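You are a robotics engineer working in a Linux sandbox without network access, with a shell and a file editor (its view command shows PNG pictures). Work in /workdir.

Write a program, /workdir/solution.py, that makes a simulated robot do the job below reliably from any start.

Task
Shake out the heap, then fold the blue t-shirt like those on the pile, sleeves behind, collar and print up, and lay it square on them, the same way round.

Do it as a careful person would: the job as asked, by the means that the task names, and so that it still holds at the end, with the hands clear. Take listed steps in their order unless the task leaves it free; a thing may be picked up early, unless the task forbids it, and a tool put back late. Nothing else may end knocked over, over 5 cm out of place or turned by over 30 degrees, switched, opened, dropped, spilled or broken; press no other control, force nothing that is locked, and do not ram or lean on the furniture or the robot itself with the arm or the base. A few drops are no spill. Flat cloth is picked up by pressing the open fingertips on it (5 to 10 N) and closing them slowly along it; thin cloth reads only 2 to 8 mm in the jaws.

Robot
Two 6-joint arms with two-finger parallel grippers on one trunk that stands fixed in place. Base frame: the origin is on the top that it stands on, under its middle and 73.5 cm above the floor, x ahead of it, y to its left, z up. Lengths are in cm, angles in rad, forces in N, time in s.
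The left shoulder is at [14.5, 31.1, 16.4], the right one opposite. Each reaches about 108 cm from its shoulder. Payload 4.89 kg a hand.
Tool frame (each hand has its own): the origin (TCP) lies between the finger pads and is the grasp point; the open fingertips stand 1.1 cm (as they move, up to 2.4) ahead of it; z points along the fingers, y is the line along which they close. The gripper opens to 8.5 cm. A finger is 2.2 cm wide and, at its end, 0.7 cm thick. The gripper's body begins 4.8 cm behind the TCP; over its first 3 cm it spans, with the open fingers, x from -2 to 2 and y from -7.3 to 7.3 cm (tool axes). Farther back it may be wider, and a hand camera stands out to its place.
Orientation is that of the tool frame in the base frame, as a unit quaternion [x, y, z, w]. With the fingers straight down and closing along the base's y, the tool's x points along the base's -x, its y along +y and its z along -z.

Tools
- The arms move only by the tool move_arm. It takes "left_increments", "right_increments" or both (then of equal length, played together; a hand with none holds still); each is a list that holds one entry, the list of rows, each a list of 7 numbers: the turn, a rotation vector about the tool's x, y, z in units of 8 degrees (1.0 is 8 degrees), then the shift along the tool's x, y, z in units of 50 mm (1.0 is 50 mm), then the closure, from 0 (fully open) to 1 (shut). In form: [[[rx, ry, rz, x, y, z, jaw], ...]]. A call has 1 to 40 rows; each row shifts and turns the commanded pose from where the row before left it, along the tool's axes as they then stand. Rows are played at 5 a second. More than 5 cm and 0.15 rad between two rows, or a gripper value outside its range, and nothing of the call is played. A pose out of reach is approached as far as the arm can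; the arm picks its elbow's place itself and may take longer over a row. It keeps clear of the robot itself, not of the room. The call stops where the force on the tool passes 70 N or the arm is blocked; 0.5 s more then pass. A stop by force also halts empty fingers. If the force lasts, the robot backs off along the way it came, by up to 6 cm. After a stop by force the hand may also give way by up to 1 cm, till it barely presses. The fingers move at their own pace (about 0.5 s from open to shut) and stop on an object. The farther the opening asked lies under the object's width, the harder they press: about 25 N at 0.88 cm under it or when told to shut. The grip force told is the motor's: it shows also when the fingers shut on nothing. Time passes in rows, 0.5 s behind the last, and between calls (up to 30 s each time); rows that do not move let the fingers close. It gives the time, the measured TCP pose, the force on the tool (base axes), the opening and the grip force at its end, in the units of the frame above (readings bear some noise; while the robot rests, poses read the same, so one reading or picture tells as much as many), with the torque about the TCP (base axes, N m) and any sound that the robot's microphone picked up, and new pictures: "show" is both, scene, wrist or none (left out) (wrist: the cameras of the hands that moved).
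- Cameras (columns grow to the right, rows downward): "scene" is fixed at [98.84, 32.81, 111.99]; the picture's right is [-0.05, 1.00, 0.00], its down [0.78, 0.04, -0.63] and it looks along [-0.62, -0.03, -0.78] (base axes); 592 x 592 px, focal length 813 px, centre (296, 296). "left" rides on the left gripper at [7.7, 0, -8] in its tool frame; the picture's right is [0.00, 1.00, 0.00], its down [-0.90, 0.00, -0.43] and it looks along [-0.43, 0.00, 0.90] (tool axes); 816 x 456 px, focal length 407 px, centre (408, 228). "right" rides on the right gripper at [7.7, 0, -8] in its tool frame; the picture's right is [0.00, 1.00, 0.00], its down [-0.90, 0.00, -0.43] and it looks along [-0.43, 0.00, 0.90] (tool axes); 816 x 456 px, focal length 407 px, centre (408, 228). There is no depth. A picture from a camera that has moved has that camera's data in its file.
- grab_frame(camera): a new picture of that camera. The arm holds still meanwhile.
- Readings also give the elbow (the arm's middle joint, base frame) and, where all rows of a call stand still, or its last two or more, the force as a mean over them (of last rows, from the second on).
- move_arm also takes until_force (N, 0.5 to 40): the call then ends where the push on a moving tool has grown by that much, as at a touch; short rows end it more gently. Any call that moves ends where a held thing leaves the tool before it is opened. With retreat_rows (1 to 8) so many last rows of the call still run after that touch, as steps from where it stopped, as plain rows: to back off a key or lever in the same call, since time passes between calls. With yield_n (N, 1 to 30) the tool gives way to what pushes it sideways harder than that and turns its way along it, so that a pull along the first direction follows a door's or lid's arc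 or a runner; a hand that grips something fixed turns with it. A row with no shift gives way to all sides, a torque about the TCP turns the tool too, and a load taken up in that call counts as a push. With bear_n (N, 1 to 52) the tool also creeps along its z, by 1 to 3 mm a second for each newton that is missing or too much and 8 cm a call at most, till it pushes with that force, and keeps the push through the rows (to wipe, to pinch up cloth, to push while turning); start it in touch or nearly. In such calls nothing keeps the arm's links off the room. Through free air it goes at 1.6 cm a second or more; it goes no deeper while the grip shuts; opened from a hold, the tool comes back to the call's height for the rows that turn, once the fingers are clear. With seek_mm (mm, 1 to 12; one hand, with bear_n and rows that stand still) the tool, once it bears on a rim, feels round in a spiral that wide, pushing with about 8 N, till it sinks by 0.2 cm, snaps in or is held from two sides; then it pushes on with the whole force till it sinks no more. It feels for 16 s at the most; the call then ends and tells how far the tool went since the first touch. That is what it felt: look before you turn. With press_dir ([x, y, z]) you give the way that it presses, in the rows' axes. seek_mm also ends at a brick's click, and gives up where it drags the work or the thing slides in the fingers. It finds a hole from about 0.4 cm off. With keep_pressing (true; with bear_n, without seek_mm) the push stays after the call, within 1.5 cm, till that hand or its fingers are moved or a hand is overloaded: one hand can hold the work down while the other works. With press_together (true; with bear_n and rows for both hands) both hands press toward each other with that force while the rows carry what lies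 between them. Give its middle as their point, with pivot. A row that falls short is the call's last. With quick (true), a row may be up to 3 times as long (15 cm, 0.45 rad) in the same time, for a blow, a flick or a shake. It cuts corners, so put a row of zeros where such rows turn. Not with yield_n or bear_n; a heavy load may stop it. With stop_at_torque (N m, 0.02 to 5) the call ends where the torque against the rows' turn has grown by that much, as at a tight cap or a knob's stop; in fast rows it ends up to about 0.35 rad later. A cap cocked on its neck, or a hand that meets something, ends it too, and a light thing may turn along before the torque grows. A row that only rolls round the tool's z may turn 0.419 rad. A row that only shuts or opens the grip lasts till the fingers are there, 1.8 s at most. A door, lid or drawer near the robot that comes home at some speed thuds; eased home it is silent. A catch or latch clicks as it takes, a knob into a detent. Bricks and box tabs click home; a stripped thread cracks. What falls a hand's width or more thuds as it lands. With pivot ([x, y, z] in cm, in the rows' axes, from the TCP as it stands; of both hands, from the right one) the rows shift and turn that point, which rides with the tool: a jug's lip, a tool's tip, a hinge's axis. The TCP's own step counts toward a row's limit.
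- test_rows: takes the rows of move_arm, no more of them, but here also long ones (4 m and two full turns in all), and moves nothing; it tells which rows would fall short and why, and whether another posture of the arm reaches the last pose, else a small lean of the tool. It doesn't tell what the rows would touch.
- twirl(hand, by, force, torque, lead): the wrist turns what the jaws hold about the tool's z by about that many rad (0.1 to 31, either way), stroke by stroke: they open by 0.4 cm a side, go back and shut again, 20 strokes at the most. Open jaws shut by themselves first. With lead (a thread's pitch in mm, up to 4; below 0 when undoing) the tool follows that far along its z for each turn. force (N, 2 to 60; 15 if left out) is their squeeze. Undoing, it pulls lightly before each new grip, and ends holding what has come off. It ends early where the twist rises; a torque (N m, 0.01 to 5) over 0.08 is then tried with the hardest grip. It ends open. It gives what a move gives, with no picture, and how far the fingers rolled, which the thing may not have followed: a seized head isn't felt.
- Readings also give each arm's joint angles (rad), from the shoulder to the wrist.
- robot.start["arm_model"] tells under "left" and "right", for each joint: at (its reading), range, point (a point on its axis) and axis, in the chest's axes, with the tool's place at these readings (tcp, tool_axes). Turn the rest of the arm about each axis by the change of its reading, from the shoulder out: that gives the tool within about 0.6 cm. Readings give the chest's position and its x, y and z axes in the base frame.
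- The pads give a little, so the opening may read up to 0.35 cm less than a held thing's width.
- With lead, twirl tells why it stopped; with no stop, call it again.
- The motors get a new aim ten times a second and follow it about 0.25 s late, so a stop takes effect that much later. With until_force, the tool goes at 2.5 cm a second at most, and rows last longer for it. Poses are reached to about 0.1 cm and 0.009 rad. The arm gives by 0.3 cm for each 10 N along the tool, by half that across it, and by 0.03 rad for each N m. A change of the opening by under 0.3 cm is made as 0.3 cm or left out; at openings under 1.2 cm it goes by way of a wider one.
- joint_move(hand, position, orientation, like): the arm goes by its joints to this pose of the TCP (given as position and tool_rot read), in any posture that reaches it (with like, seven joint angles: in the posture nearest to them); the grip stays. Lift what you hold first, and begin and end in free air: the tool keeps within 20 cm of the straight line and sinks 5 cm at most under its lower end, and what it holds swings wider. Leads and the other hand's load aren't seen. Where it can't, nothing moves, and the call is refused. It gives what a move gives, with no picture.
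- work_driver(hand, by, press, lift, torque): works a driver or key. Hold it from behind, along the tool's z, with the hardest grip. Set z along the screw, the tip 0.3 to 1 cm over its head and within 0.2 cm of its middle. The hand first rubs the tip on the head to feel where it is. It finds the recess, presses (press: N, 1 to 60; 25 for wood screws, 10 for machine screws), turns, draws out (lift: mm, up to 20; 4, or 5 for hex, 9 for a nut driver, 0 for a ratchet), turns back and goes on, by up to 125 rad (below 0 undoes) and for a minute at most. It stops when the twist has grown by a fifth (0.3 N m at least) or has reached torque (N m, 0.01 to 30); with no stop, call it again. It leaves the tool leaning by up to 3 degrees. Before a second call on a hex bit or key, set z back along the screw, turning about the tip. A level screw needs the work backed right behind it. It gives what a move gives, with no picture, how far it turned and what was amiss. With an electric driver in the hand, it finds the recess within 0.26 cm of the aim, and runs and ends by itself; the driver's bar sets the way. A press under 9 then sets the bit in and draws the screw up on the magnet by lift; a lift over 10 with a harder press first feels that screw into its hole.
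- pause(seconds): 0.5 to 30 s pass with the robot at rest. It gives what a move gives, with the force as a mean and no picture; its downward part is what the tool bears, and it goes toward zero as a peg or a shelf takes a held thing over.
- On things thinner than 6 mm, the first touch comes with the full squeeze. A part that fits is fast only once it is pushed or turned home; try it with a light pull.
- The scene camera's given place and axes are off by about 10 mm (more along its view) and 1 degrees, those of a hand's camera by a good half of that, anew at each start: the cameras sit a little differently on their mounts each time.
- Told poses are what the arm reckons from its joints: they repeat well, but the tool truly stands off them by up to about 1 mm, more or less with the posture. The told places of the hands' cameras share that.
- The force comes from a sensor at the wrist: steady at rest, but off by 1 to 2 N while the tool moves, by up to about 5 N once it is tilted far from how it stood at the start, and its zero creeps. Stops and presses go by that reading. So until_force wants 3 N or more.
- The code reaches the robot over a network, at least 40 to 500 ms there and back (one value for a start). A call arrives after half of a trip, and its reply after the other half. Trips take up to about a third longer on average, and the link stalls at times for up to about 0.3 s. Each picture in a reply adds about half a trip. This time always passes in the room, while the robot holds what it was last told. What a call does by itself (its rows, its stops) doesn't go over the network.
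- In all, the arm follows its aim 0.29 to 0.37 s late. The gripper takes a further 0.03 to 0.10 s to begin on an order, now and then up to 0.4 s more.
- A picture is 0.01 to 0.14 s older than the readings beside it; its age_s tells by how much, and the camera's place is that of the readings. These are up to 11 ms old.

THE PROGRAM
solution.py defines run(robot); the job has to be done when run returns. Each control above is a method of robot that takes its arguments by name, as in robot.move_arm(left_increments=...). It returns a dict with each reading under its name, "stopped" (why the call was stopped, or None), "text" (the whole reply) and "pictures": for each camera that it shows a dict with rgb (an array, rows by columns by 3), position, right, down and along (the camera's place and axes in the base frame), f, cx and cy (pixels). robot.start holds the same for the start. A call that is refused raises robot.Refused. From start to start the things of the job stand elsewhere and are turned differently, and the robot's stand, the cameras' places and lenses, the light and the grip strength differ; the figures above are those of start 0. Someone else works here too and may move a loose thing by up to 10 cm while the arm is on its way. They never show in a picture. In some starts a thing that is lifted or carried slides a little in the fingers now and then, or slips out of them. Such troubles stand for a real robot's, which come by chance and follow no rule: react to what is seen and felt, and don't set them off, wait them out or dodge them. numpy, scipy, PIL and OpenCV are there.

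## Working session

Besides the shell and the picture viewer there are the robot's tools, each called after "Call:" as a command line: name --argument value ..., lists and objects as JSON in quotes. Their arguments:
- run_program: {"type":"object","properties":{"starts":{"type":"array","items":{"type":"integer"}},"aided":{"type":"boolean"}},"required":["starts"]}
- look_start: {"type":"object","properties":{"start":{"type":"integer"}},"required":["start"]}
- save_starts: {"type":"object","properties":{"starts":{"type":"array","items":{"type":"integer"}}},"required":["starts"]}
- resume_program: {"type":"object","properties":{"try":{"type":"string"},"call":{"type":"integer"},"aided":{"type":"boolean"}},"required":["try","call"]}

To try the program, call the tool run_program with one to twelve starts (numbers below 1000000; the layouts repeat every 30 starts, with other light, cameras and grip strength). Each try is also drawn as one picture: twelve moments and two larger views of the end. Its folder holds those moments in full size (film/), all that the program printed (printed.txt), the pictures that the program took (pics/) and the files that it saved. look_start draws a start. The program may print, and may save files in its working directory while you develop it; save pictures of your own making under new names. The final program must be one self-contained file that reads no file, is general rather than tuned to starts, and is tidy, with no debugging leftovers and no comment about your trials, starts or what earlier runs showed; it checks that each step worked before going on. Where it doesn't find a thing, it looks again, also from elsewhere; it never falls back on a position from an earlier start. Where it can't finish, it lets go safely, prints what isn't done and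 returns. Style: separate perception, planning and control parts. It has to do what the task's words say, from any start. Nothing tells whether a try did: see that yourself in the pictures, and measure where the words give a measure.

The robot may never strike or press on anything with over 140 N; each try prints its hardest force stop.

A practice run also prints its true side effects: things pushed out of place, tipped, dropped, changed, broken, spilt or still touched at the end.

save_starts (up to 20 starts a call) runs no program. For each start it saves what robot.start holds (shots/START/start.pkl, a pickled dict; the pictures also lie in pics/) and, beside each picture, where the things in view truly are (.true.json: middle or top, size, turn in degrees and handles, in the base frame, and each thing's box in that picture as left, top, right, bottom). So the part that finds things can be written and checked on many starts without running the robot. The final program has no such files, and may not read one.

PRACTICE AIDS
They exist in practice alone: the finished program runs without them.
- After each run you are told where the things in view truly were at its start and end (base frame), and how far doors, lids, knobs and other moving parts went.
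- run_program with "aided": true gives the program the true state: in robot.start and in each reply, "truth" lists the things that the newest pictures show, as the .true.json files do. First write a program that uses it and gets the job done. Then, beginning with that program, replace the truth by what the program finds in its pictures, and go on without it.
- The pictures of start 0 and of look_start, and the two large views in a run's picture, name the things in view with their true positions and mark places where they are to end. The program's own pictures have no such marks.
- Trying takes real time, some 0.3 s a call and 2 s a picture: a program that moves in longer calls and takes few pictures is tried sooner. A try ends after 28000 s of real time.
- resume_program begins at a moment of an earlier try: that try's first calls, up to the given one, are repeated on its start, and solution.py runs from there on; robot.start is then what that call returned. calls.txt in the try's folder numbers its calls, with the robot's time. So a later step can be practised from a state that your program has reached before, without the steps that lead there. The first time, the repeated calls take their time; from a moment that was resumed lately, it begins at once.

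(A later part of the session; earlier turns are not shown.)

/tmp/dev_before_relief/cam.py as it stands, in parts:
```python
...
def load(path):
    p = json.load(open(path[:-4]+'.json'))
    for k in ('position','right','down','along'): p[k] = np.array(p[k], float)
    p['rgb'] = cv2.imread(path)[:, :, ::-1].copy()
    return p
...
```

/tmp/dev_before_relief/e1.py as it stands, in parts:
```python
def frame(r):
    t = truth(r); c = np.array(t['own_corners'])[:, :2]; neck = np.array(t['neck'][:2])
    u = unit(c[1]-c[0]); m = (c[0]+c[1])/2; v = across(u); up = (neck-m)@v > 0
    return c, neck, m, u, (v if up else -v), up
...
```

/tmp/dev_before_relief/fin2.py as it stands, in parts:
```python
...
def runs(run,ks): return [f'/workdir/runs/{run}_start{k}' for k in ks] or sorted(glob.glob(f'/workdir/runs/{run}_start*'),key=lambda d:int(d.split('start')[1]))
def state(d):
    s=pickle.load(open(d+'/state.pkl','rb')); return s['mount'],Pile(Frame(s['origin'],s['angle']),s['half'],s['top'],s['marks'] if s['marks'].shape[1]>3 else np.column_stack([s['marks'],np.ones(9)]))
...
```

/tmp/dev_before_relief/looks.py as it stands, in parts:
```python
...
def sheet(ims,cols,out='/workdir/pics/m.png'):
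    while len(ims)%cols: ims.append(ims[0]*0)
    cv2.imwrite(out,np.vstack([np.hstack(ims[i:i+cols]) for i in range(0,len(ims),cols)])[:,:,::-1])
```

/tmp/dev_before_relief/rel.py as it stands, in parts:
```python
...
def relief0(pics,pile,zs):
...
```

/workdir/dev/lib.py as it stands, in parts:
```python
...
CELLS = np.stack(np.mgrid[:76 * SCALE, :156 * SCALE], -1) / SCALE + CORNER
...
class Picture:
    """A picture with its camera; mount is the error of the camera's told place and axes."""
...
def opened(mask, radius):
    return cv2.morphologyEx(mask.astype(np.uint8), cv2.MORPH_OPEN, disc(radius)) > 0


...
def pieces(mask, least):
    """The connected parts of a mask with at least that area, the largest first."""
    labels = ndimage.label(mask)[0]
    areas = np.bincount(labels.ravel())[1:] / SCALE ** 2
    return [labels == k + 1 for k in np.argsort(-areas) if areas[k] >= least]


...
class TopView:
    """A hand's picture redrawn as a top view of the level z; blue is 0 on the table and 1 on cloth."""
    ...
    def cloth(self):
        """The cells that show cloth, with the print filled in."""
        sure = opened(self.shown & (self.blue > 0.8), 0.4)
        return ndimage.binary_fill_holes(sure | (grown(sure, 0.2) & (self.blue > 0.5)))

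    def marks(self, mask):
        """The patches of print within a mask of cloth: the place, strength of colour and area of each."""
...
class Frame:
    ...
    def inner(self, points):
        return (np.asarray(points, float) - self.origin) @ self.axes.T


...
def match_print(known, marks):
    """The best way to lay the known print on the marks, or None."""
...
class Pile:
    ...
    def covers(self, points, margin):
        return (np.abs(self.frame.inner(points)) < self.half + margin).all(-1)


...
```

```bash
cd /workdir; cat dev/dbg.py dev/x4.py dev/x5.py dev/lim.py dev/rel.py dev/dry.py; ls runs
```

```text
# ---------------- dev only ----------------
import time, pickle
T0 = time.time(); LOG = []; DRY = False
def log(*a):
    LOG.append(' '.join(str(x) for x in a)); open('log.txt', 'w').write('\n'.join(LOG) + '\n')
class Spy:
    def __init__(s, robot): s.r = robot; s.start = robot.start; s.Refused = robot.Refused; s.n = 0; s.last = robot.start
    def __getattr__(s, name):
        def call(**kw):
            s.n += 1
            try: r = getattr(s.r, name)(**kw)
            except s.Refused as e:
                log(f'#{s.n} {name} REFUSED {e}'); raise
            s.last = r
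            n = max([len(v[0]) for k, v in kw.items() if k.endswith('increments')] or [0])
            t = f"#{s.n} {name} {n} {[k if k != 'camera' else kw[k] for k in kw if not k.endswith('increments')]} t={r.get('time_s')} wall={time.time()-T0:.0f}"
            for h in HANDS:
                if h + '_position' in r: t += f" | {np.round(r[h+'_position'],1).tolist()} F{r[h+'_wrist_force']} w{r[h+'_width']} g{r[h+'_finger_force']}"
            if name == 'test_rows': t = f"#{s.n} test {r['text'][:130]}"; r = dict(r)
            if r['stopped']: t += ' STOP ' + r['stopped'][:110]
            for k in r:
                if 'out of reach' in k: t += f' SHORT {k[:5]}: {r[k]}'
            for x in r.get('truth') or []:
                if x['name'] == 'blue t-shirt' and name == 'grab_frame': t += f"\n      own {x['own_corners']} neck {x['neck']} open {x['lies_open']} top {x['top_z']}"
            log(t)
            return r
        return call
SEEN = []
def _wrap(name, after):
    f = globals()[name]
    def g(*a, **k):
        r = f(*a, **k); after(r, *a, **k); return r
    globals()[name] = g
def _px(p): return (int((p[1]-CORNER[1])*SCALE), int((p[0]-CORNER[0])*SCALE))
def _save():
    if not DRY: cv2.imwrite(f'see{len(SEEN):02d}.png', SEEN[-1][0][50:330, SEEN[-1][1]-160:SEEN[-1][1]+160, ::-1])
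def _hem(r, shirt, *a):
    m = np.ascontiguousarray(np.clip(shirt.view.rgb*(170/np.median(shirt.view.rgb[shirt.mask][:, 2])), 0, 255).astype(np.uint8))
    m[grown(shirt.mask, 0.2) & ~shirt.mask] = (255, 255, 255)
    if r: cv2.line(m, _px(r[0]), _px(r[1]), (255, 0, 255), 1)
    SEEN.append((m, int(np.clip(_px(shirt.centre)[0], 160, 620)))); _save()
    log('SEE', len(SEEN), 'area', round(shirt.area), 'hem', r and np.round(r, 1).tolist(), 'frame', shirt.frame and (shirt.frame.origin.round(1).tolist(), round(shirt.frame.angle/DEG, 1)))
_wrap('find_hem', _hem)
def _hold(r, *a):
    log('HOLD', {h: (x.point[:2].round(1).tolist(), round(x.yaw/DEG), (x.lean/DEG).round().tolist()) for h, x in r[1].items()})
    for h, x in r[1].items():
        d = direction(x.yaw+np.pi/2)*x.opening/2; cv2.line(SEEN[-1][0], _px(x.point[:2]-d), _px(x.point[:2]+d), (255, 0, 0) if h == 'left' else (0, 255, 0), 2)
    _save()
_wrap('choose_hold', _hold)
_wrap('calibrate', lambda r, *a: log('CAL', r))
_wrap('shows_print', lambda r, *a: log('PRINT', r))
_wrap('lies_flat', lambda r, *a: log('FLAT', r))
_wrap('fault_on_pile', lambda r, *a: log('FAULT', r))
_wrap('lies_halved', lambda r, *a: log('HALVED', r))
_inspect = Job.inspect; NI = []
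def inspect(job):
    P = []; op = job.over_pile
    job.over_pile = lambda *a: (P.append(op(*a)), P[-1])[1]
    try: r = _inspect(job)
    finally: del job.over_pile
    c = job.pile.frame.origin; P.append(job.picture(at(c+[20, 24], 24), at(c, 4), 0.6))
    if not DRY:
        pickle.dump(P, open(f'x_s{len(NI)}.pkl', 'wb'))
        pickle.dump(dict(mount=job.mount, origin=job.pile.frame.origin, angle=job.pile.frame.angle, half=job.pile.half, top=job.pile.top, marks=job.pile.marks), open('state.pkl', 'wb'))
    log('INSPECT', len(NI), np.round(r[0], 1).tolist(), r[1]); NI.append(r); return r
Job.inspect = inspect
_wrap('match_print', lambda r, *a: r and log('MATCH', len(r.pairs), round(r.misfit, 2), r.frame.origin.round(1), round(r.frame.angle/DEG, 1)))
def finale(job):
    if DRY or job.pile is None: return
    pickle.dump(dict(mount=job.mount, origin=job.pile.frame.origin, angle=job.pile.frame.angle, half=job.pile.half, top=job.pile.top, marks=job.pile.marks), open('state.pkl', 'wb'))
    job.over_pile(*PILE_VIEWS[-1]); c = job.pile.frame.origin
    job.picture(at(c+[20, 24], 24), at(c, 4), 0.6)
def run(robot):
    job = Job(Spy(robot))
    try:
        try: job.work()
        except Setback as e: print('Not done:', e)
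        log('ROOM', job.room)
    except Exception as e:
        import traceback; log(traceback.format_exc()); print('CRASH', traceback.format_exc()[-500:])


def snap(job, tag, hand=None):
    for c in ['scene']+([hand] if hand else []):
        d = job.robot.grab_frame(camera=c)['pictures'][c]
        if not DRY: pickle.dump(d, open(f'x_{tag}_{"scene" if c == "scene" else "hand"}.pkl', 'wb'))
    log('SNAP', tag, {h: (job.pile.frame.inner(p.point[:2]).round(1).tolist(), round(p.point[2], 1), (job.pile.frame.axes @ p.lean/DEG).round().tolist()) for h, p in job.hands.poses().items()})
def mix(a, b, s): return Station(a.middle+s*(b.middle-a.middle), a.z+s*(b.z-a.z), a.angle)
def stereo(job, tag):
    P = [job.over_pile((0, 6), -60*DEG), job.over_pile((10, 8), 60*DEG), job.over_pile()]
    c = job.pile.frame.origin; P.append(job.picture(at(c+[20, 24], 24), at(c, 4), 0.6))
    if not DRY: pickle.dump(P, open(f'x_{tag}.pkl', 'wb'))
    log('STEREO', tag)
def fold_onto_pile(self, shirt):
    hold, span = self.take(stacking_holds(shirt, self.pile)); S = hold.stations; H = self.hands; F = self.pile.frame
    side = np.sign(F.inner(S[5].middle)[1]); out = side*F.axes[1]; span += 1
    fh = 'left' if abs(wrap(S[5].angle-F.angle)) < 1 else 'right'
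    go = lambda st, **k: H.carry(st, span, pace=GENTLE, **k)
    H.carry(S[1:3], span, rest=10)
    go([S[3]]); snap(self, 'a0', fh)
    go([mix(S[3], S[4], 0.65)]); snap(self, 'a1', fh)
    go(S[4:5]); snap(self, 'a2', fh)
    go([mix(S[4], S[5], 0.5)]); snap(self, 'a3')
    go(S[5:]); snap(self, 'a4')
    def up(): H.carry([mix(S[4], S[5], 0.4), mix(S[2], S[4], 0.5), S[2]], span, rest=10, pace=dict(step=3.0, turn=0.1))
    up()
    deep = Station(S[4].middle-4*out, S[4].z-4, S[4].angle)
    go([S[3], deep], rest=2); snap(self, 'b2')
    go(S[5:]); snap(self, 'b4')
    up()
    skew = Station(S[4].middle-1.3*out, S[4].z, S[4].angle-side*2.5/span)
    early = Station(S[3].middle-1.3*out, S[3].z, S[3].angle-side*2.5/span)
    go([early, skew], rest=2); snap(self, 'c2')
    end = Station(S[5].middle-1.0*out, S[5].z, S[5].angle, tuple(-40*DEG*out))
    try: go([end])
    except NoWay: log('NOLEAN'); go(S[5:])
    snap(self, 'c4')
    self.laid = Laid('stacked', np.array([H.pose(h).point[:2] for h in HANDS])); H.let_go()
Job.fold_onto_pile = fold_onto_pile
def pat(job, down, sideways, yaw, opening):
    pile = job.pile
    grip = Grip(at(pile.frame.outer([down, sideways]), pile.top), pile.frame.angle+yaw, 30*DEG, opening)
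    ways = []
    for h, flip in product(HANDS, (0, np.pi)):
        try: p, c = job.planner.pinch_pose(h, grip, flip, job.parked(other(h))); ways.append((c+3*(h == 'right'), h, p))
        except NoWay: pass
    _, h, p = min(ways, key=lambda w: w[0])
    if np.linalg.norm(job.hands.pose(other(h)).point-job.parked(other(h)).point) > 2: job.hands.travel({other(h): job.parked(other(h))})
    p = p.shifted(UP*6); job.hands.travel({h: p})
    job.hands.move({h: p.shifted(-UP*6.5)}, pace=dict(step=0.5, turn=0.1), exact=False, until_force=4)
    job.hands.move({h: p})
_finale = finale
def finale(job):
    _finale(job)
    if job.laid.step != 'stacked': return
    pile = job.pile; side = np.sign(pile.frame.inner(job.laid.ends.mean(0))[1]); w = pile.half[1]
    stereo(job, 's0')
    for down in (5.5, -5.5): pat(job, down, side*(w-1.5), np.pi/2, 6.5)
    stereo(job, 's1')
    for inside in (4, 1.5):
        for down in (5.5, -5.5): pat(job, down, -side*(w-inside), np.pi/2, 6.5)
    stereo(job, 's2')
_work = Job.work
fault_on_pile = lambda *a: None


_smooth = Job.smooth_down; NS = []
def smooth_down(job):
    r = _smooth(job); NS.append(r); print('check:', r)
    return r or ('forced' if len(NS) == 1 else None)
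Job.smooth_down = smooth_down
MOST_STEPS = 19; STEPS_TO_REFOLD = 8
MOST_STEPS = 9
#!/usr/bin/env python3
"""rel.py run tags starts: top view, relief and oblique view"""
import sys,os,pickle; sys.path.insert(0,'/workdir/dev')
from looks import *
from fin2 import runs,pileview
def relief0(pics,pile,zs):
    G=np.stack(np.mgrid[-16*10:16*10,-15*10:15*10],-1)/10; P=pile.frame.outer(G); sc=[]
    for z in zs:
        T=[]
        for p in pics:
            g=np.log(p.redrawn(np.dstack([P,np.full(P.shape[:2],z)]))[0].sum(-1)+20)
            g=cv2.GaussianBlur(g,(0,0),0.8)-cv2.GaussianBlur(g,(0,0),4)
            T.append(g/np.sqrt(cv2.GaussianBlur(g*g,(0,0),4)+1e-5))
        sc.append(cv2.GaussianBlur(sum(a*b for a,b in combinations(T,2))/3,(0,0),5))
    sc=np.array(sc); return zs[sc.argmax(0)],sc.max(0)
if __name__=='__main__':
  run,tags=sys.argv[1],sys.argv[2].split(','); ims=[]
  for d in runs(run,sys.argv[3:]):
    mount,pile=state(d); col=[]
    for t in tags:
        P=pickle.load(open(f'{d}/x_{t[:2]}.pkl','rb')); pics=[Picture(x,mount) for x in P[:3]]
        if 't' in t[2:]:
            m=pileview(pics[2],pile,6.0); cv2.putText(m,d[-2:]+t[:2],(4,16),0,0.6,(0,0,0),3);cv2.putText(m,d[-2:]+t[:2],(4,16),0,0.6,(255,255,255),1); col.append(m)
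        if 'r' in t[2:]:
            h,s=relief0(pics,pile,np.arange(-1,11,0.25)); m=np.ascontiguousarray(cv2.applyColorMap(np.clip((h-2)*32,0,255).astype('u1'),cv2.COLORMAP_TURBO)[...,::-1])
            cv2.rectangle(m,(round((15-9.45)*10),round((16-11.85)*10)),(round((15+9.45)*10),round((16+11.05)*10)),(255,255,255),1); col.append(m)
        if 'o' in t[2:]:
            o=P[3]['rgb'][110:350,228:588].astype('f4'); o=np.clip(o*170/np.median(o[90:130,140:220,2]),0,255).astype('u1'); col.append(cv2.resize(o,(300,200),interpolation=cv2.INTER_AREA))
    ims.append(np.vstack(col))
  sheet(ims,6)
#!/usr/bin/env python3
"""dry.py starts... : runs solution.py on a kinematic fake with pictures pasted together from earlier runs"""
import sys,os,time,json,glob,pickle; sys.path[:0]=['/workdir','/workdir/dev','/tmp']; os.chdir('/tmp')
import solution as S, fake, numpy as np, cv2
from cam import load
from fin import PILES
if os.environ.get("W"): import why
PILES.setdefault(21,dict(centre=[32.5,-21,3],yaw=80))
def tex(f,z,lane):
    v=S.TopView(S.Picture(load('/workdir/runs/'+f)),z); m=v.cloth()&(S.CELLS[...,0]>9)&(S.CELLS[...,0]<58)
    m=min(S.pieces(m,100),key=lambda p: abs(S.CELLS[p][:,1].mean()-lane)); return v.rgb*(170/np.median(v.rgb[m][:,2])),S.grown(m,0.2),lane
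lane=lambda k: min(max(PILES[k]['centre'][1]+15,-12)+21,27)
T=dict(heap=tex('016_start14/pics/002_left.png',.6,24),right=tex('016_start14/pics/017_left.png',.6,lane(14)),wrong=tex('016_start16/pics/017_left.png',.6,lane(16)),
  turned=tex('016_start16/pics/029_left.png',.6,20),flat=tex('016_start14/pics/031_left.png',.6,lane(14)),half=tex('016_start14/pics/042_left.png',.6,lane(14)),junk=tex('016_start2/pics/018_left.png',.6,lane(2)))
PT=tex('015_start14/pics/009_left.png',4.5,PILES[14]['centre'][1]); PF=S.Frame(np.array(PILES[14]['centre'][:2]),(PILES[14]['yaw']-90)*S.DEG)
def paste(img,t,P):
    c=((P-S.CORNER)*S.SCALE)[...,::-1].astype('f4'); m=cv2.remap(t[1].astype('f4'),c,None,cv2.INTER_LINEAR)[...,None]
    return img*(1-m)+m*cv2.remap(t[0].astype('f4'),c,None,cv2.INTER_LINEAR)
class R(fake.Fake):
    def __init__(s,k,seq):
        super().__init__(k); s.k=k; s.seq=seq; s.was=False; s.front,s.left=(57.5,55) if k in (20,27) else (52.5,73)
        s.pile=S.Frame(np.array(PILES[k]['centre'][:2]),(PILES[k]['yaw']-90)*S.DEG)
    def move_arm(s,**kw):
        r=super().move_arm(**kw); now=min(r['left_width'],r['right_width'])<0.3
        if s.was and not now: s.seq=s.seq[1:]
        s.was=now; return r
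    def grab_frame(s,camera):
        s.t+=0.3
        if camera=='scene': return dict(stopped=None,pictures=dict(scene=s.start['pictures']['scene']))
        Rm=S.Rotation.from_quat(s.r[camera+'_tool_rot']); A=Rm.as_matrix()@S.CAMERA_AXES
        d=dict(position=np.array(s.r[camera+'_position'])+Rm.apply(S.CAMERA_PLACE),right=A[:,0],down=A[:,1],along=A[:,2],f=407.,cx=408.,cy=228.)
        p=S.Picture(d); px=np.stack(np.meshgrid(np.arange(816),np.arange(456)),-1); P=p.on_level(px,0.3)
        img=np.where((P[...,:1]<s.front),[215,170,110],[170,120,80]).astype('f4'); img[P[...,1]>s.left]=[120,115,105]
        st=s.seq[0]
        if st=='heap':
            Q=P-([5,-20] if s.k in (20,27) else 0)
            if s.k not in (2,7,8,10,11,13,14,15,16,17,19,21,22,24,25,27): Q=48-Q
        elif st=='turned': Q=P-[0,max(max(PILES[s.k]['centre'][1]+15,-12)+6,8)-8]
        elif st!='done': Q=P-[0,lane(s.k)-T[st][2]]
        if st!='done': img=paste(img,T[st],Q)
        img=paste(img,PT,PF.outer(s.pile.inner(p.on_level(px,4.5 if st!='done' else 7.5))))
        d['rgb']=img.clip(0,255).astype('u1'); return dict(stopped=None,pictures={camera:d})
for a in sys.argv[1:]:
    k=int(a.rstrip('jw')); wrong=(k not in (2,7,8,10,11,13,14,15,16,17,19,21,22,24,25,27)) or 'w' in a
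    r=R(k,['heap']+['junk']*a.count('j')+(['wrong','turned'] if wrong else ['right'])+['flat','half','done'])
    S.fault_on_pile=lambda *x: None
    S.shows_print=lambda *x: r.seq[0]=='wrong'
    out=[]; S.print=lambda *x: out.append(' '.join(map(str,x))); t=time.time()
    if hasattr(S,'LOG'): S.LOG.clear(); S.DRY=True
    S.run(r); print(a,round(r.t),round(time.time()-t),' | '.join(out)[:600])
002_start1
004_start0
005_start0
006_start0
006_start2
006_start20
006_start27
007_start2
007_start6
008_start2
009_start1
009_start10
009_start11
009_start13
009_start15
009_start16
009_start2
009_start5
009_start6
009_start7
009_start8
009_start9
010_start1
010_start10
010_start11
010_start13
010_start15
010_start16
010_start2
010_start5
010_start6
010_start7
010_start8
010_start9
011_start2
012_start2
013_start2
014_start10
014_start11
014_start14
014_start15
014_start16
014_start17
014_start19
014_start2
014_start21
014_start27
014_start7
014_start8
015_start10
015_start11
015_start14
015_start15
015_start16
015_start17
015_start19
015_start2
015_start22
015_start27
015_start7
015_start8
016_start10
016_start11
016_start13
016_start14
016_start15
016_start16
016_start17
016_start19
016_start2
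016_start22
016_start7
016_start8
017_start30
017_start31
017_start32
017_start35
017_start37
017_start39
017_start40
017_start43
017_start44
017_start50
017_start51
017_start57
018_start30
018_start33
018_start34
018_start36
018_start38
018_start41
018_start42
018_start43
018_start45
018_start50
018_start51
018_start57
019_start33
020_start33
021_start33
021_start36
021_start45
021_start46
021_start47
021_start48
021_start49
021_start50
021_start51
021_start52
021_start53
021_start57
022_start33
022_start36
022_start45
022_start46
022_start47
022_start48
022_start49
022_start50
022_start51
022_start52
022_start53
022_start57
023_start30
023_start31
023_start34
023_start35
023_start38
023_start39
023_start41
023_start43
023_start50
023_start54
023_start56
023_start57
```

View /workdir/pics/m.png

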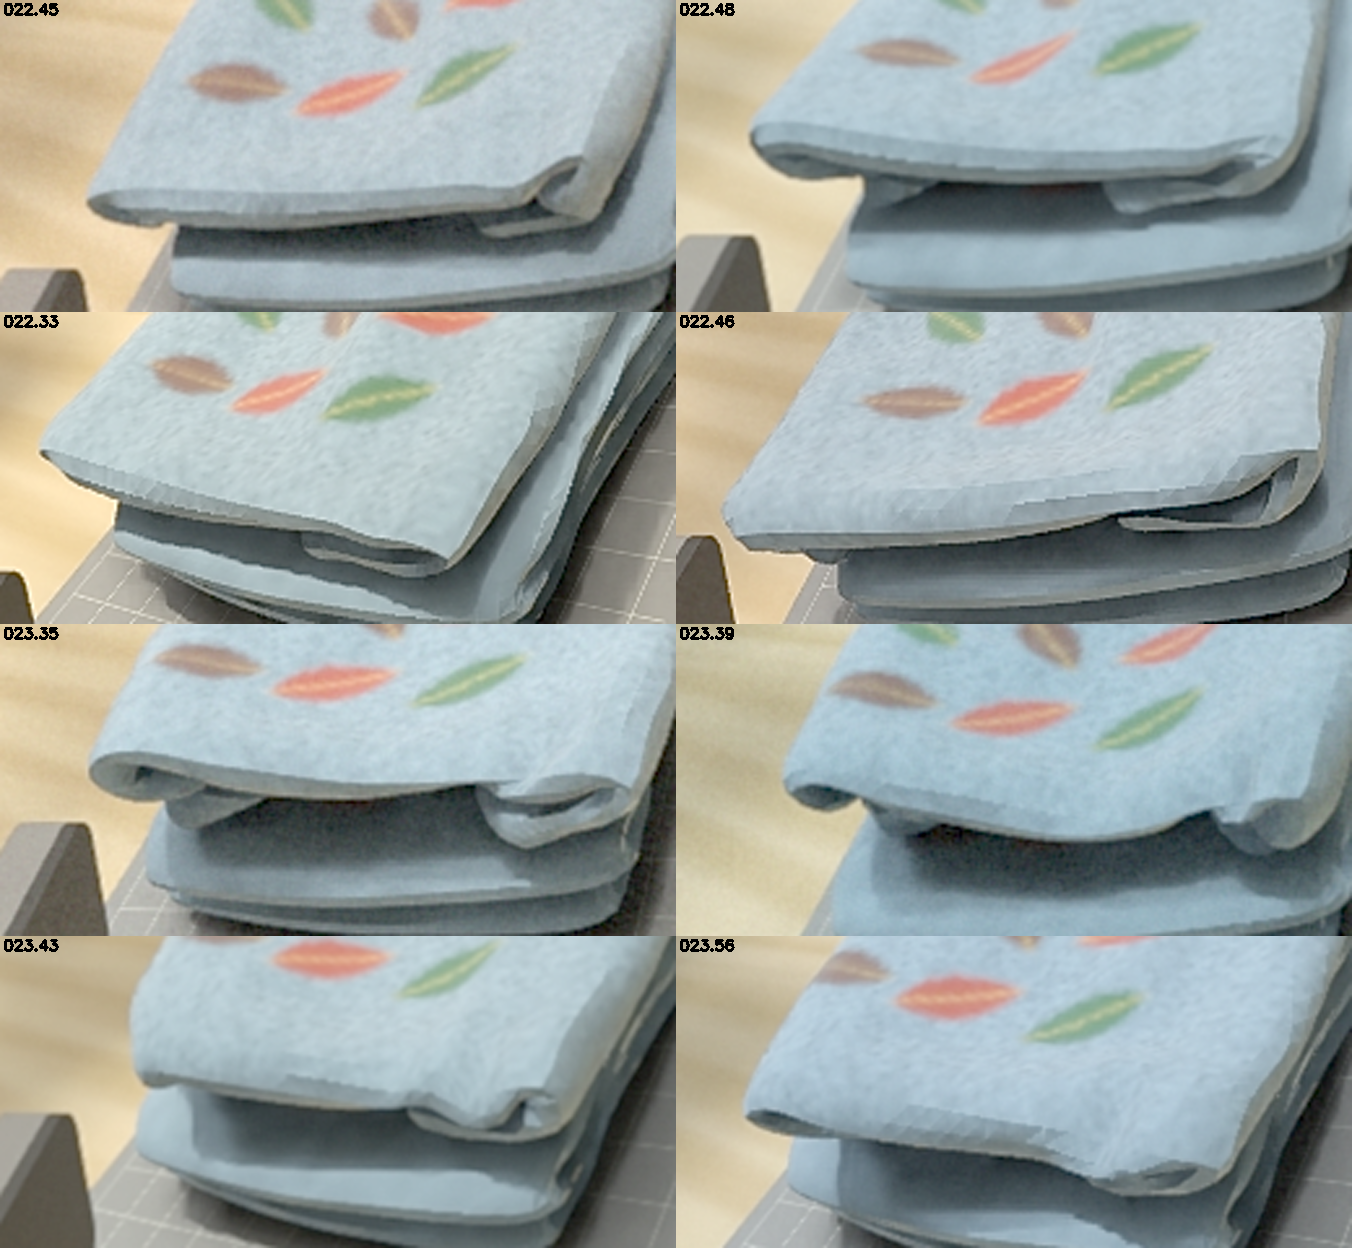

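```bash
cd /workdir; ls runs/023_start35 runs/022_start45; cat runs/022_start45/log.txt | cut -c1-260 | tail -120 | head -70; cat dev/fin2.py dev/looks.py; cat /tmp/t9.py
```

```text
runs/022_start45:
calls.txt
film
film.png
log.txt
pics
printed.txt
see01.png
see02.png
see03.png
see04.png
see05.png
solution.py
state.pkl
x_a0_hand.pkl
x_a0_scene.pkl
x_a1_hand.pkl
x_a1_scene.pkl
x_a2_hand.pkl
x_a2_scene.pkl
x_a3_scene.pkl
x_a4_scene.pkl
x_b2_scene.pkl
x_b4_scene.pkl
x_c2_scene.pkl
x_c4_scene.pkl
x_s0.pkl
x_s1.pkl
x_s2.pkl

runs/023_start35:
calls.txt
film
film.png
log.txt
pics
printed.txt
see01.png
see02.png
see03.png
see04.png
see05.png
see06.png
see07.png
see08.png
see09.png
see10.png
see11.png
solution.py
state.pkl
x_s0.pkl
x_s1.pkl
x_s2.pkl
x_s3.pkl
#71 move_arm 5 [] t=185.2 wall=1604 | [35.9, -4.4, 41.4] F[-2.7, -0.5, -0.7] w0.77 g3.4 | [18.3, -10.0, 41.3] F[2.6, 1.1, 0.9] w0.63 g15.0
#72 grab_frame 0 ['scene'] t=None wall=1607
      own [[17.8, -9.8, 14.5], [17.5, -9.3, 35.1], [24.5, -5.3, 26.7], [25.0, -9.3, 8.2]] neck [16.8, -12.2, 32.4] open 0.09 top 40.8
#73 grab_frame 0 ['left'] t=None wall=1611
      own [[17.9, -9.8, 14.5], [17.5, -9.3, 35.1], [24.5, -5.3, 26.7], [25.0, -9.2, 8.2]] neck [16.8, -12.2, 32.4] open 0.09 top 40.8
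SNAP a0 {'left': ([8.7, 6.0], np.float64(39.1), [-10.0, 3.0]), 'right': ([-9.5, 6.1], np.float64(39.0), [-4.0, -9.0])}
#74 move_arm 9 [] t=188.7 wall=1642 | [39.6, -13.7, 30.8] F[-1.8, -0.5, -1.4] w0.73 g3.8 | [22.1, -19.0, 30.9] F[2.2, 2.1, 0.8] w0.63 g15.1
#75 grab_frame 0 ['scene'] t=None wall=1645
      own [[20.0, -17.8, 5.2], [20.7, -19.0, 24.7], [27.7, -14.7, 16.3], [25.5, -11.5, 5.3]] neck [19.8, -21.4, 22.5] open 0.11 top 30.7
#76 grab_frame 0 ['left'] t=None wall=1650
      own [[20.0, -17.8, 5.2], [20.7, -19.0, 24.7], [27.7, -14.6, 16.3], [25.5, -11.5, 5.3]] neck [20.0, -21.9, 22.4] open 0.11 top 30.7
SNAP a1 {'left': ([8.8, -3.9], np.float64(28.6), [-19.0, 7.0]), 'right': ([-9.5, -3.8], np.float64(28.8), [-16.0, -15.0])}
#77 move_arm 7 [] t=192.6 wall=1694 | [42.2, -18.4, 24.9] F[-0.3, -1.2, -2.2] w0.66 g2.7 | [24.3, -24.3, 25.3] F[0.6, 1.2, 0.4] w0.63 g14.8
#78 grab_frame 0 ['scene'] t=None wall=1697
      own [[20.1, -17.8, 4.9], [22.2, -23.8, 18.7], [29.3, -19.5, 10.7], [25.5, -11.5, 5.3]] neck [21.6, -27.0, 16.9] open 0.17 top 25.2
#79 grab_frame 0 ['left'] t=None wall=1702
      own [[20.1, -17.8, 4.9], [22.2, -23.7, 18.7], [29.3, -19.4, 10.7], [25.5, -11.5, 5.3]] neck [21.6, -27.0, 16.9] open 0.17 top 25.2
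SNAP a2 {'left': ([8.9, -9.0], np.float64(23.1), [-38.0, 13.0]), 'right': ([-9.4, -9.1], np.float64(23.2), [-22.0, -3.0])}
#80 move_arm 8 [] t=195.8 wall=1741 | [39.0, -10.8, 16.7] F[0.0, -1.2, -1.0] w0.49 g22.3 | [21.0, -16.5, 17.0] F[1.3, 1.2, 0.5] w0.63 g14.9
#81 grab_frame 0 ['scene'] t=None wall=1744
      own [[20.1, -17.8, 4.9], [19.6, -16.0, 10.4], [28.1, -16.2, 6.4], [25.5, -11.5, 5.3]] neck [18.6, -18.0, 8.8] open 0.2 top 16.6
SNAP a3 {'left': ([8.8, -0.8], np.float64(14.7), [-28.0, 10.0]), 'right': ([-9.5, -0.8], np.float64(14.7), [-13.0, -6.0])}
#82 move_arm 7 [] t=198.4 wall=1790 | [35.3, -2.8, 8.7] F[-1.9, -2.7, 2.7] w0.53 g23.1 | [17.8, -8.9, 8.6] F[2.8, 0.3, 1.1] w0.63 g14.9
#83 grab_frame 0 ['scene'] t=None wall=1796
      own [[20.2, -17.8, 4.9], [19.2, -11.5, 5.8], [28.0, -14.6, 6.1], [25.4, -11.4, 4.8]] neck [17.8, -14.6, 5.0] open 0.27 top 8.2
SNAP a4 {'left': ([8.7, 7.7], np.float64(6.4), [-9.0, 3.0]), 'right': ([-9.4, 7.7], np.float64(6.3), [-0.0, 0.0])}
#84 move_arm 31 [] t=207.0 wall=2006 | [36.6, -4.6, 44.2] F[-0.1, -1.5, -1.7] w0.49 g22.5 | [18.7, -10.2, 44.4] F[0.8, 0.7, -0.1] w0.59 g14.7
#85 move_arm 23 [] t=212.7 wall=2088 | [43.2, -22.4, 20.8] F[0.5, -1.3, -1.9] w0.49 g22.8 | [25.5, -28.1, 21.1] F[-0.2, 1.2, 0.9] w0.59 g14.9
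#86 grab_frame 0 ['scene'] t=None wall=2093
      own [[19.9, -17.7, 4.9], [23.6, -27.9, 14.1], [30.9, -23.9, 6.7], [24.3, -10.7, 5.5]] neck [22.4, -30.2, 12.7] open 0.22 top 21.0
SNAP b2 {'left': ([8.5, -13.1], np.float64(19.0), [-38.0, 13.0]), 'right': ([-9.5, -13.1], np.float64(19.0), [-22.0, -2.0])}
#87 move_arm 13 [] t=216.6 wall=2165 | [36.1, -2.9, 8.5] F[0.6, -4.0, 3.5] w0.53 g22.9 | [17.8, -8.6, 8.5] F[2.0, 0.0, 2.0] w0.63 g14.6
#88 grab_frame 0 ['scene'] t=None wall=2172
      own [[19.9, -17.7, 4.9], [18.8, -12.1, 5.9], [28.6, -17.8, 5.8], [24.1, -10.6, 4.9]] neck [17.5, -15.0, 5.6] open 0.26 top 8.4
SNAP b4 {'left': ([8.7, 7.6], np.float64(6.5), [-29.0, 10.0]), 'right': ([-9.5, 7.6], np.float64(6.3), [-3.0, -10.0])}
#89 move_arm 30 [] t=224.1 wall=2312 | [36.3, -4.4, 44.2] F[-1.6, -1.0, -1.1] w0.49 g22.8 | [18.4, -9.8, 44.3] F[2.1, 1.4, 0.3] w0.59 g14.3
#90 move_arm 19 [] t=229.1 wall=2361 | [42.8, -21.0, 25.0] F[0.1, -1.1, -2.2] w0.49 g22.8 | [24.4, -24.4, 25.4] F[0.1, 0.8, 0.8] w0.59 g14.4
#91 grab_frame 0 ['scene'] t=None wall=2365
      own [[20.2, -18.4, 4.9], [22.5, -24.5, 18.5], [29.9, -22.2, 9.8], [24.4, -11.9, 5.4]] neck [21.2, -26.1, 16.9] open 0.17 top 25.3
SNAP c2 {'left': ([8.7, -11.7], np.float64(23.2), [-38.0, 13.0]), 'right': ([-9.4, -9.2], np.float64(23.2), [-22.0, -3.0])}
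#92 move_arm 13 [] t=233.0 wall=2436 | [35.9, -2.7, 8.3] F[-1.4, -1.8, 2.3] w0.49 g22.6 | [18.0, -8.6, 8.1] F[2.9, 2.0, 3.0] w0.59 g15.0
#93 grab_frame 0 ['scene'] t=None wall=2442
      own [[20.3, -18.4, 4.9], [19.7, -14.5, 5.4], [28.9, -19.0, 5.8], [24.3, -11.8, 4.9]] neck [18.2, -16.5, 5.6] open 0.26 top 9.0
SNAP c4 {'left': ([8.7, 6.7], np.float64(6.4), [-25.0, -21.0]), 'right': ([-9.5, 6.6], np.float64(6.3), [-10.0, -36.0])}
#94 move_arm 4 [] t=235.2 wall=2468 | [37.0, -0.9, 13.6] F[-0.8, -0.8, -0.9] w2.48 g0.0 | [17.7, -6.1, 13.2] F[1.0, 2.3, 1.0] w2.52 g0.0
#95 move_arm 9 ['quick'] t=238.1 wall=2474 | [37.1, -13.0, 31.0] F[1.1, -0.8, -1.5] w8.5 g0.0 | [44.2, -45.0, 48.3] F[0.3, 0.4, 0.1] w3.01 g0.1
#96 grab_frame 0 ['left'] t=None wall=2475
      own [[20.3, -18.5, 4.9], [19.8, -14.5, 5.0], [28.9, -19.0, 5.8], [24.4, -11.8, 4.9]] neck [18.2, -16.2, 5.1] open 0.28 top 8.3
ROOM Room(front=52.6, left=73.0, back=-24.0) Pile(frame=Frame(origin=array([ 29.28727223, -12.97069259]), angle=0.3436311435197921), half=array([10.88407348,  9.12779752]), top=4.469749041132789, marks=array([[-0.83533337, -4.39642306,  1.39709644,  6.12      
       [ 6.57800009, -0.1005714 ,  1.37440553,  6.08      ],
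       [ 2.85052894,  3.96310489,  1.30617676,  6.04      ],
       [ 6.58297183, -4.34079591,  0.84854301,  4.8       ],
       [-0.76570887,  3.97434756,  0.87661642,  4.72      ],
       [ 2.81708785, -0.1345644 ,  0.91845912,  4.44      ],
       [ 2.78433165, -4.35401076,  0.67938222,  4.08      ],
       [ 6.53402257,  4.0258249 ,  0.7220632 ,  3.88      ],
       [-0.93670023, -0.08671509,  0.73419258,  3.64      ]]))
#97 move_arm 1 [] t=239.7 wall=2477 | [37.1, -13.0, 31.1] F[1.1, -0.5, -2.1] w8.5 g0.2 | [44.0, -45.0, 48.3] F[0.0, 0.0, 0.2] w3.01 g0.2
#98 grab_frame 0 ['left'] t=None wall=2478
      own [[20.3, -18.5, 4.9], [19.8, -14.5, 5.0], [28.9, -19.0, 5.8], [24.4, -11.8, 4.9]] neck [18.2, -16.2, 5.1] open 0.28 top 8.3
#99 move_arm 4 ['quick'] t=241.7 wall=2480 | [45.9, 4.6, 15.8] F[1.5, -1.5, -1.6] w8.5 g0.0 | [44.0, -45.0, 48.3] F[-0.6, -0.1, 0.1] w3.01 g0.0
#100 grab_frame 0 ['left'] t=None wall=2482
      own [[20.3, -18.5, 4.9], [19.8, -14.5, 5.0], [28.9, -19.0, 5.8], [24.4, -11.8, 4.9]] neck [18.2, -16.2, 5.1] open 0.28 top 8.3
#101 move_arm 6 ['quick'] t=245.0 wall=2485 | [30.8, -11.6, 32.0] F[1.3, 0.3, -0.7] w8.5 g0.0 | [43.9, -45.0, 48.3] F[0.0, 0.3, 0.4] w3.01 g0.1
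#102 grab_frame 0 ['left'] t=None wall=2486
      own [[20.3, -18.5, 4.9], [19.8, -14.5, 5.0], [28.9, -19.0, 5.8], [24.4, -11.8, 4.9]] neck [18.2, -16.2, 5.1] open 0.28 top 8.3
#103 move_arm 8 ['quick'] t=247.8 wall=2488 | [38.2, -4.1, 30.9] F[-0.8, -0.8, -0.7] w8.5 g0.0 | [44.0, -45.0, 48.3] F[-0.1, 0.4, 0.6] w3.01 g0.2
#104 grab_frame 0 ['left'] t=None wall=2490
      own [[20.3, -18.5, 4.9], [19.8, -14.5, 5.0], [28.9, -19.0, 5.8], [24.4, -11.8, 4.9]] neck [18.2, -16.2, 5.1] open 0.28 top 8.3
#105 move_arm 4 ['quick'] t=249.9 wall=2492 | [37.0, -13.0, 31.0] F[1.0, -0.5, -1.2] w8.5 g0.0 | [44.0, -45.1, 48.4] F[-0.5, 0.0, 0.3] w3.01 g0.2
#!/usr/bin/env python3
"""fin2.py out run [starts]: the end on the pile in the pile's frame (true outline in yellow), and the oblique view"""
import sys,os,glob,json,pickle; sys.path.insert(0,os.path.dirname(__file__))
from cam import load
from lib import *
def runs(run,ks): return [f'/workdir/runs/{run}_start{k}' for k in ks] or sorted(glob.glob(f'/workdir/runs/{run}_start*'),key=lambda d:int(d.split('start')[1]))
def state(d):
    s=pickle.load(open(d+'/state.pkl','rb')); return s['mount'],Pile(Frame(s['origin'],s['angle']),s['half'],s['top'],s['marks'] if s['marks'].shape[1]>3 else np.column_stack([s['marks'],np.ones(9)]))
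def pileview(p,pile,z=6.5,s=10):
    G=np.stack(np.mgrid[-16*s:16*s,-15*s:15*s],-1)/s
    m,_=p.redrawn(np.dstack([pile.frame.outer(G),np.full(G.shape[:2],z)]))
    m=np.ascontiguousarray(np.clip(m*(170/np.median(m[100:220,100:200,2])),0,255).astype('u1'))
    cv2.rectangle(m,(round((15-9.45)*s),round((16-11.85)*s)),(round((15+9.45)*s),round((16+11.05)*s)),(255,255,0),1); return m
if __name__=='__main__':
    out,run=sys.argv[1:3]; ims=[]
    for d in runs(run,sys.argv[3:]):
        if not os.path.exists(d+'/state.pkl'): continue
        mount,pile=state(d); fs=sorted(glob.glob(d+'/pics/*_left.png')); fs=fs[:-2] if os.environ.get('B') and 'CRASH' not in open(d+'/printed.txt').read() else fs; m=pileview(Picture(load(fs[-2]),mount),pile); k=d.split('start')[1]
        cv2.putText(m,k,(4,16),0,0.6,(0,0,0),3);cv2.putText(m,k,(4,16),0,0.6,(255,255,255),1)
        o=load(fs[-1])['rgb'][110:350,228:588].astype('f4'); o=np.clip(o*170/np.median(o[90:130,140:220,2]),0,255).astype('u1'); ims.append(np.vstack([m,cv2.resize(o,(300,200),interpolation=cv2.INTER_AREA)]))
    c=min(6,len(ims))
    while len(ims)%c: ims.append(ims[0]*0)
    cv2.imwrite(out,np.vstack([np.hstack(ims[i:i+c]) for i in range(0,len(ims),c)])[:,:,::-1])
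"""All look pictures of the unaided runs, as (name, Shirt, pile, room)."""
import sys,os,glob,re,pickle; sys.path.insert(0,'/workdir/dev')
from cam import load
from lib import *
from fin2 import state
def looks(runs):
    for d in sorted(sum([glob.glob(f'/workdir/runs/{r}_start*') if '_' not in r else [f'/workdir/runs/{r}'] for r in runs],[])):
        if not os.path.exists(d+'/state.pkl'): continue
        mount,pile=state(d); fs=[f for f in sorted(glob.glob(d+'/pics/*.png')) if not os.path.basename(f).startswith('000')]
        L=open(d+'/log.txt').read(); m=re.search(r'front=([0-9.]+), left=([0-9.]+)',L); room=Room(float(m[1]),float(m[2]),-24); n=-1
        for l in L.split('\n'):
            if 'grab_frame' in l: n+=1
            if l.startswith('SEE'):
                v=TopView(Picture(load(fs[n]),mount),0.6)
                yield d.split('/')[-1].replace('_start','.')[1:]+'.'+l.split()[1], find_shirt(v,pile,room), pile, room
def px(p): return (int((p[1]-CORNER[1])*SCALE), int((p[0]-CORNER[0])*SCALE))
def draw(shirt):
    return np.ascontiguousarray(np.clip(shirt.view.rgb*(170/np.median(shirt.view.rgb[shirt.mask][:, 2])), 0, 255).astype(np.uint8))
def tile(m,shirt,name,w=225):
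    c=int(np.clip(px(shirt.centre)[0],160,620)); m=cv2.resize(m[50:330,c-160:c+160],(w,w*7//8),interpolation=cv2.INTER_AREA)
    cv2.putText(m,name,(3,13),0,0.42,(0,0,0),3);cv2.putText(m,name,(3,13),0,0.42,(255,255,255),1); return m
def sheet(ims,cols,out='/workdir/pics/m.png'):
    while len(ims)%cols: ims.append(ims[0]*0)
    cv2.imwrite(out,np.vstack([np.hstack(ims[i:i+cols]) for i in range(0,len(ims),cols)])[:,:,::-1])
import sys; sys.path.insert(0,'/workdir/dev')
from looks import *
from fin2 import runs
for d in runs(sys.argv[1],[]):
    mount,pile=state(d); out=d[-2:]
    for t in sys.argv[2].split(','):
        P=pickle.load(open(f'{d}/x_{t}.pkl','rb')); v=TopView(Picture(P[2],mount),6.8); mask=max(pieces(opened(v.cloth(),0.4),100),key=lambda p:pile.covers(CELLS[p],0).sum())
        m=match_print(pile.marks,v.marks(mask)); v=TopView(Picture(P[2],mount),5.8); mask=max(pieces(opened(v.cloth(),0.4),100),key=lambda p:pile.covers(CELLS[p],0).sum()); b=Blob(mask); F=pile.frame
        far=[F.inner(b.edge(F.outer([u,0]),-F.axes[1]))[1] for u in (-7,0,7)]; near=[F.inner(b.edge(F.outer([u,0]),F.axes[1]))[1] for u in (-7,0,7)]
        bot=[F.inner(b.edge(F.outer([0,u]),F.axes[0]))[0] for u in (-6,0,6)]
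        out+=f" | {t} print {F.inner(m.frame.origin).round(1)} {wrap(m.frame.angle-F.angle)/DEG:.1f} far {np.round(far,1)} near {np.round(near,1)} bot {np.round(bot,1)}"
    print(out)
```

```bash
cd /workdir; ls runs/021_start33/*.pkl runs/018_start33/*.pkl; python3 -c "import matplotlib; print(matplotlib.__version__)"; nproc; cat > /tmp/t11.py <<'E'
import sys; sys.path.insert(0,'/workdir/dev')
from rel import *
ims=[]
for run,t in [a.split(':') for a in sys.argv[1:]]:
  for d in runs(run,[]):
    if not os.path.exists(f'{d}/x_{t}.pkl'): continue
    mount,pile=state(d); P=pickle.load(open(f'{d}/x_{t}.pkl','rb')); pics=[Picture(x,mount) for x in P[:3]]
    v=TopView(pics[2],7.0); mask=max(pieces(opened(v.cloth(),0.4),100),key=lambda p:pile.covers(CELLS[p],0).sum())
    m=match_print(pile.marks,v.marks(mask)); F=pile.frame
    h,s=relief0(pics,pile,np.arange(-1,11,0.2))
    im=np.full((150,330,3),255,'u1'); S=12
    X=lambda y:int(165+y*S); Y=lambda z:int(145-(z-2)*16)
    cv2.rectangle(im,(X(-9.45),Y(pile.top)),(X(9.45),150),(200,200,200),-1)
    for y in range(-12,13,2): cv2.line(im,(X(y),0),(X(y),4 if y else 12),(0,0,0))
    for z in (6,8,10): cv2.line(im,(0,Y(z)),(330,Y(z)),(230,230,230))
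    for u,c in ((-6,(255,0,0)),(-1,(0,160,0)),(4,(0,0,255)),(7.5,(0,0,0))):
        r=int((u+16)*10)
        for j in range(15,285):
            if s[r,j]>0.4: cv2.circle(im,(X(j/10-15),Y(h[r,j])),1,c,-1)
    if m:
        y=F.inner(m.frame.origin)[1]; cv2.line(im,(X(y),20),(X(y),150),(255,0,255))
    cv2.putText(im,run+'.'+d[-2:],(4,22),0,0.5,(0,0,0),1); ims.append(im)
sheet(ims,4)
E
python3 /tmp/t11.py 022:s0 023:s0 && echo ok
```

```text
runs/018_start33/state.pkl
runs/021_start33/state.pkl
2
okTraceback (most recent call last):
  File "<string>", line 1, in <module>
    import matplotlib; print(matplotlib.__version__)
    ^^^^^^^^^^^^^^^^^
ModuleNotFoundError: No module named 'matplotlib'
```

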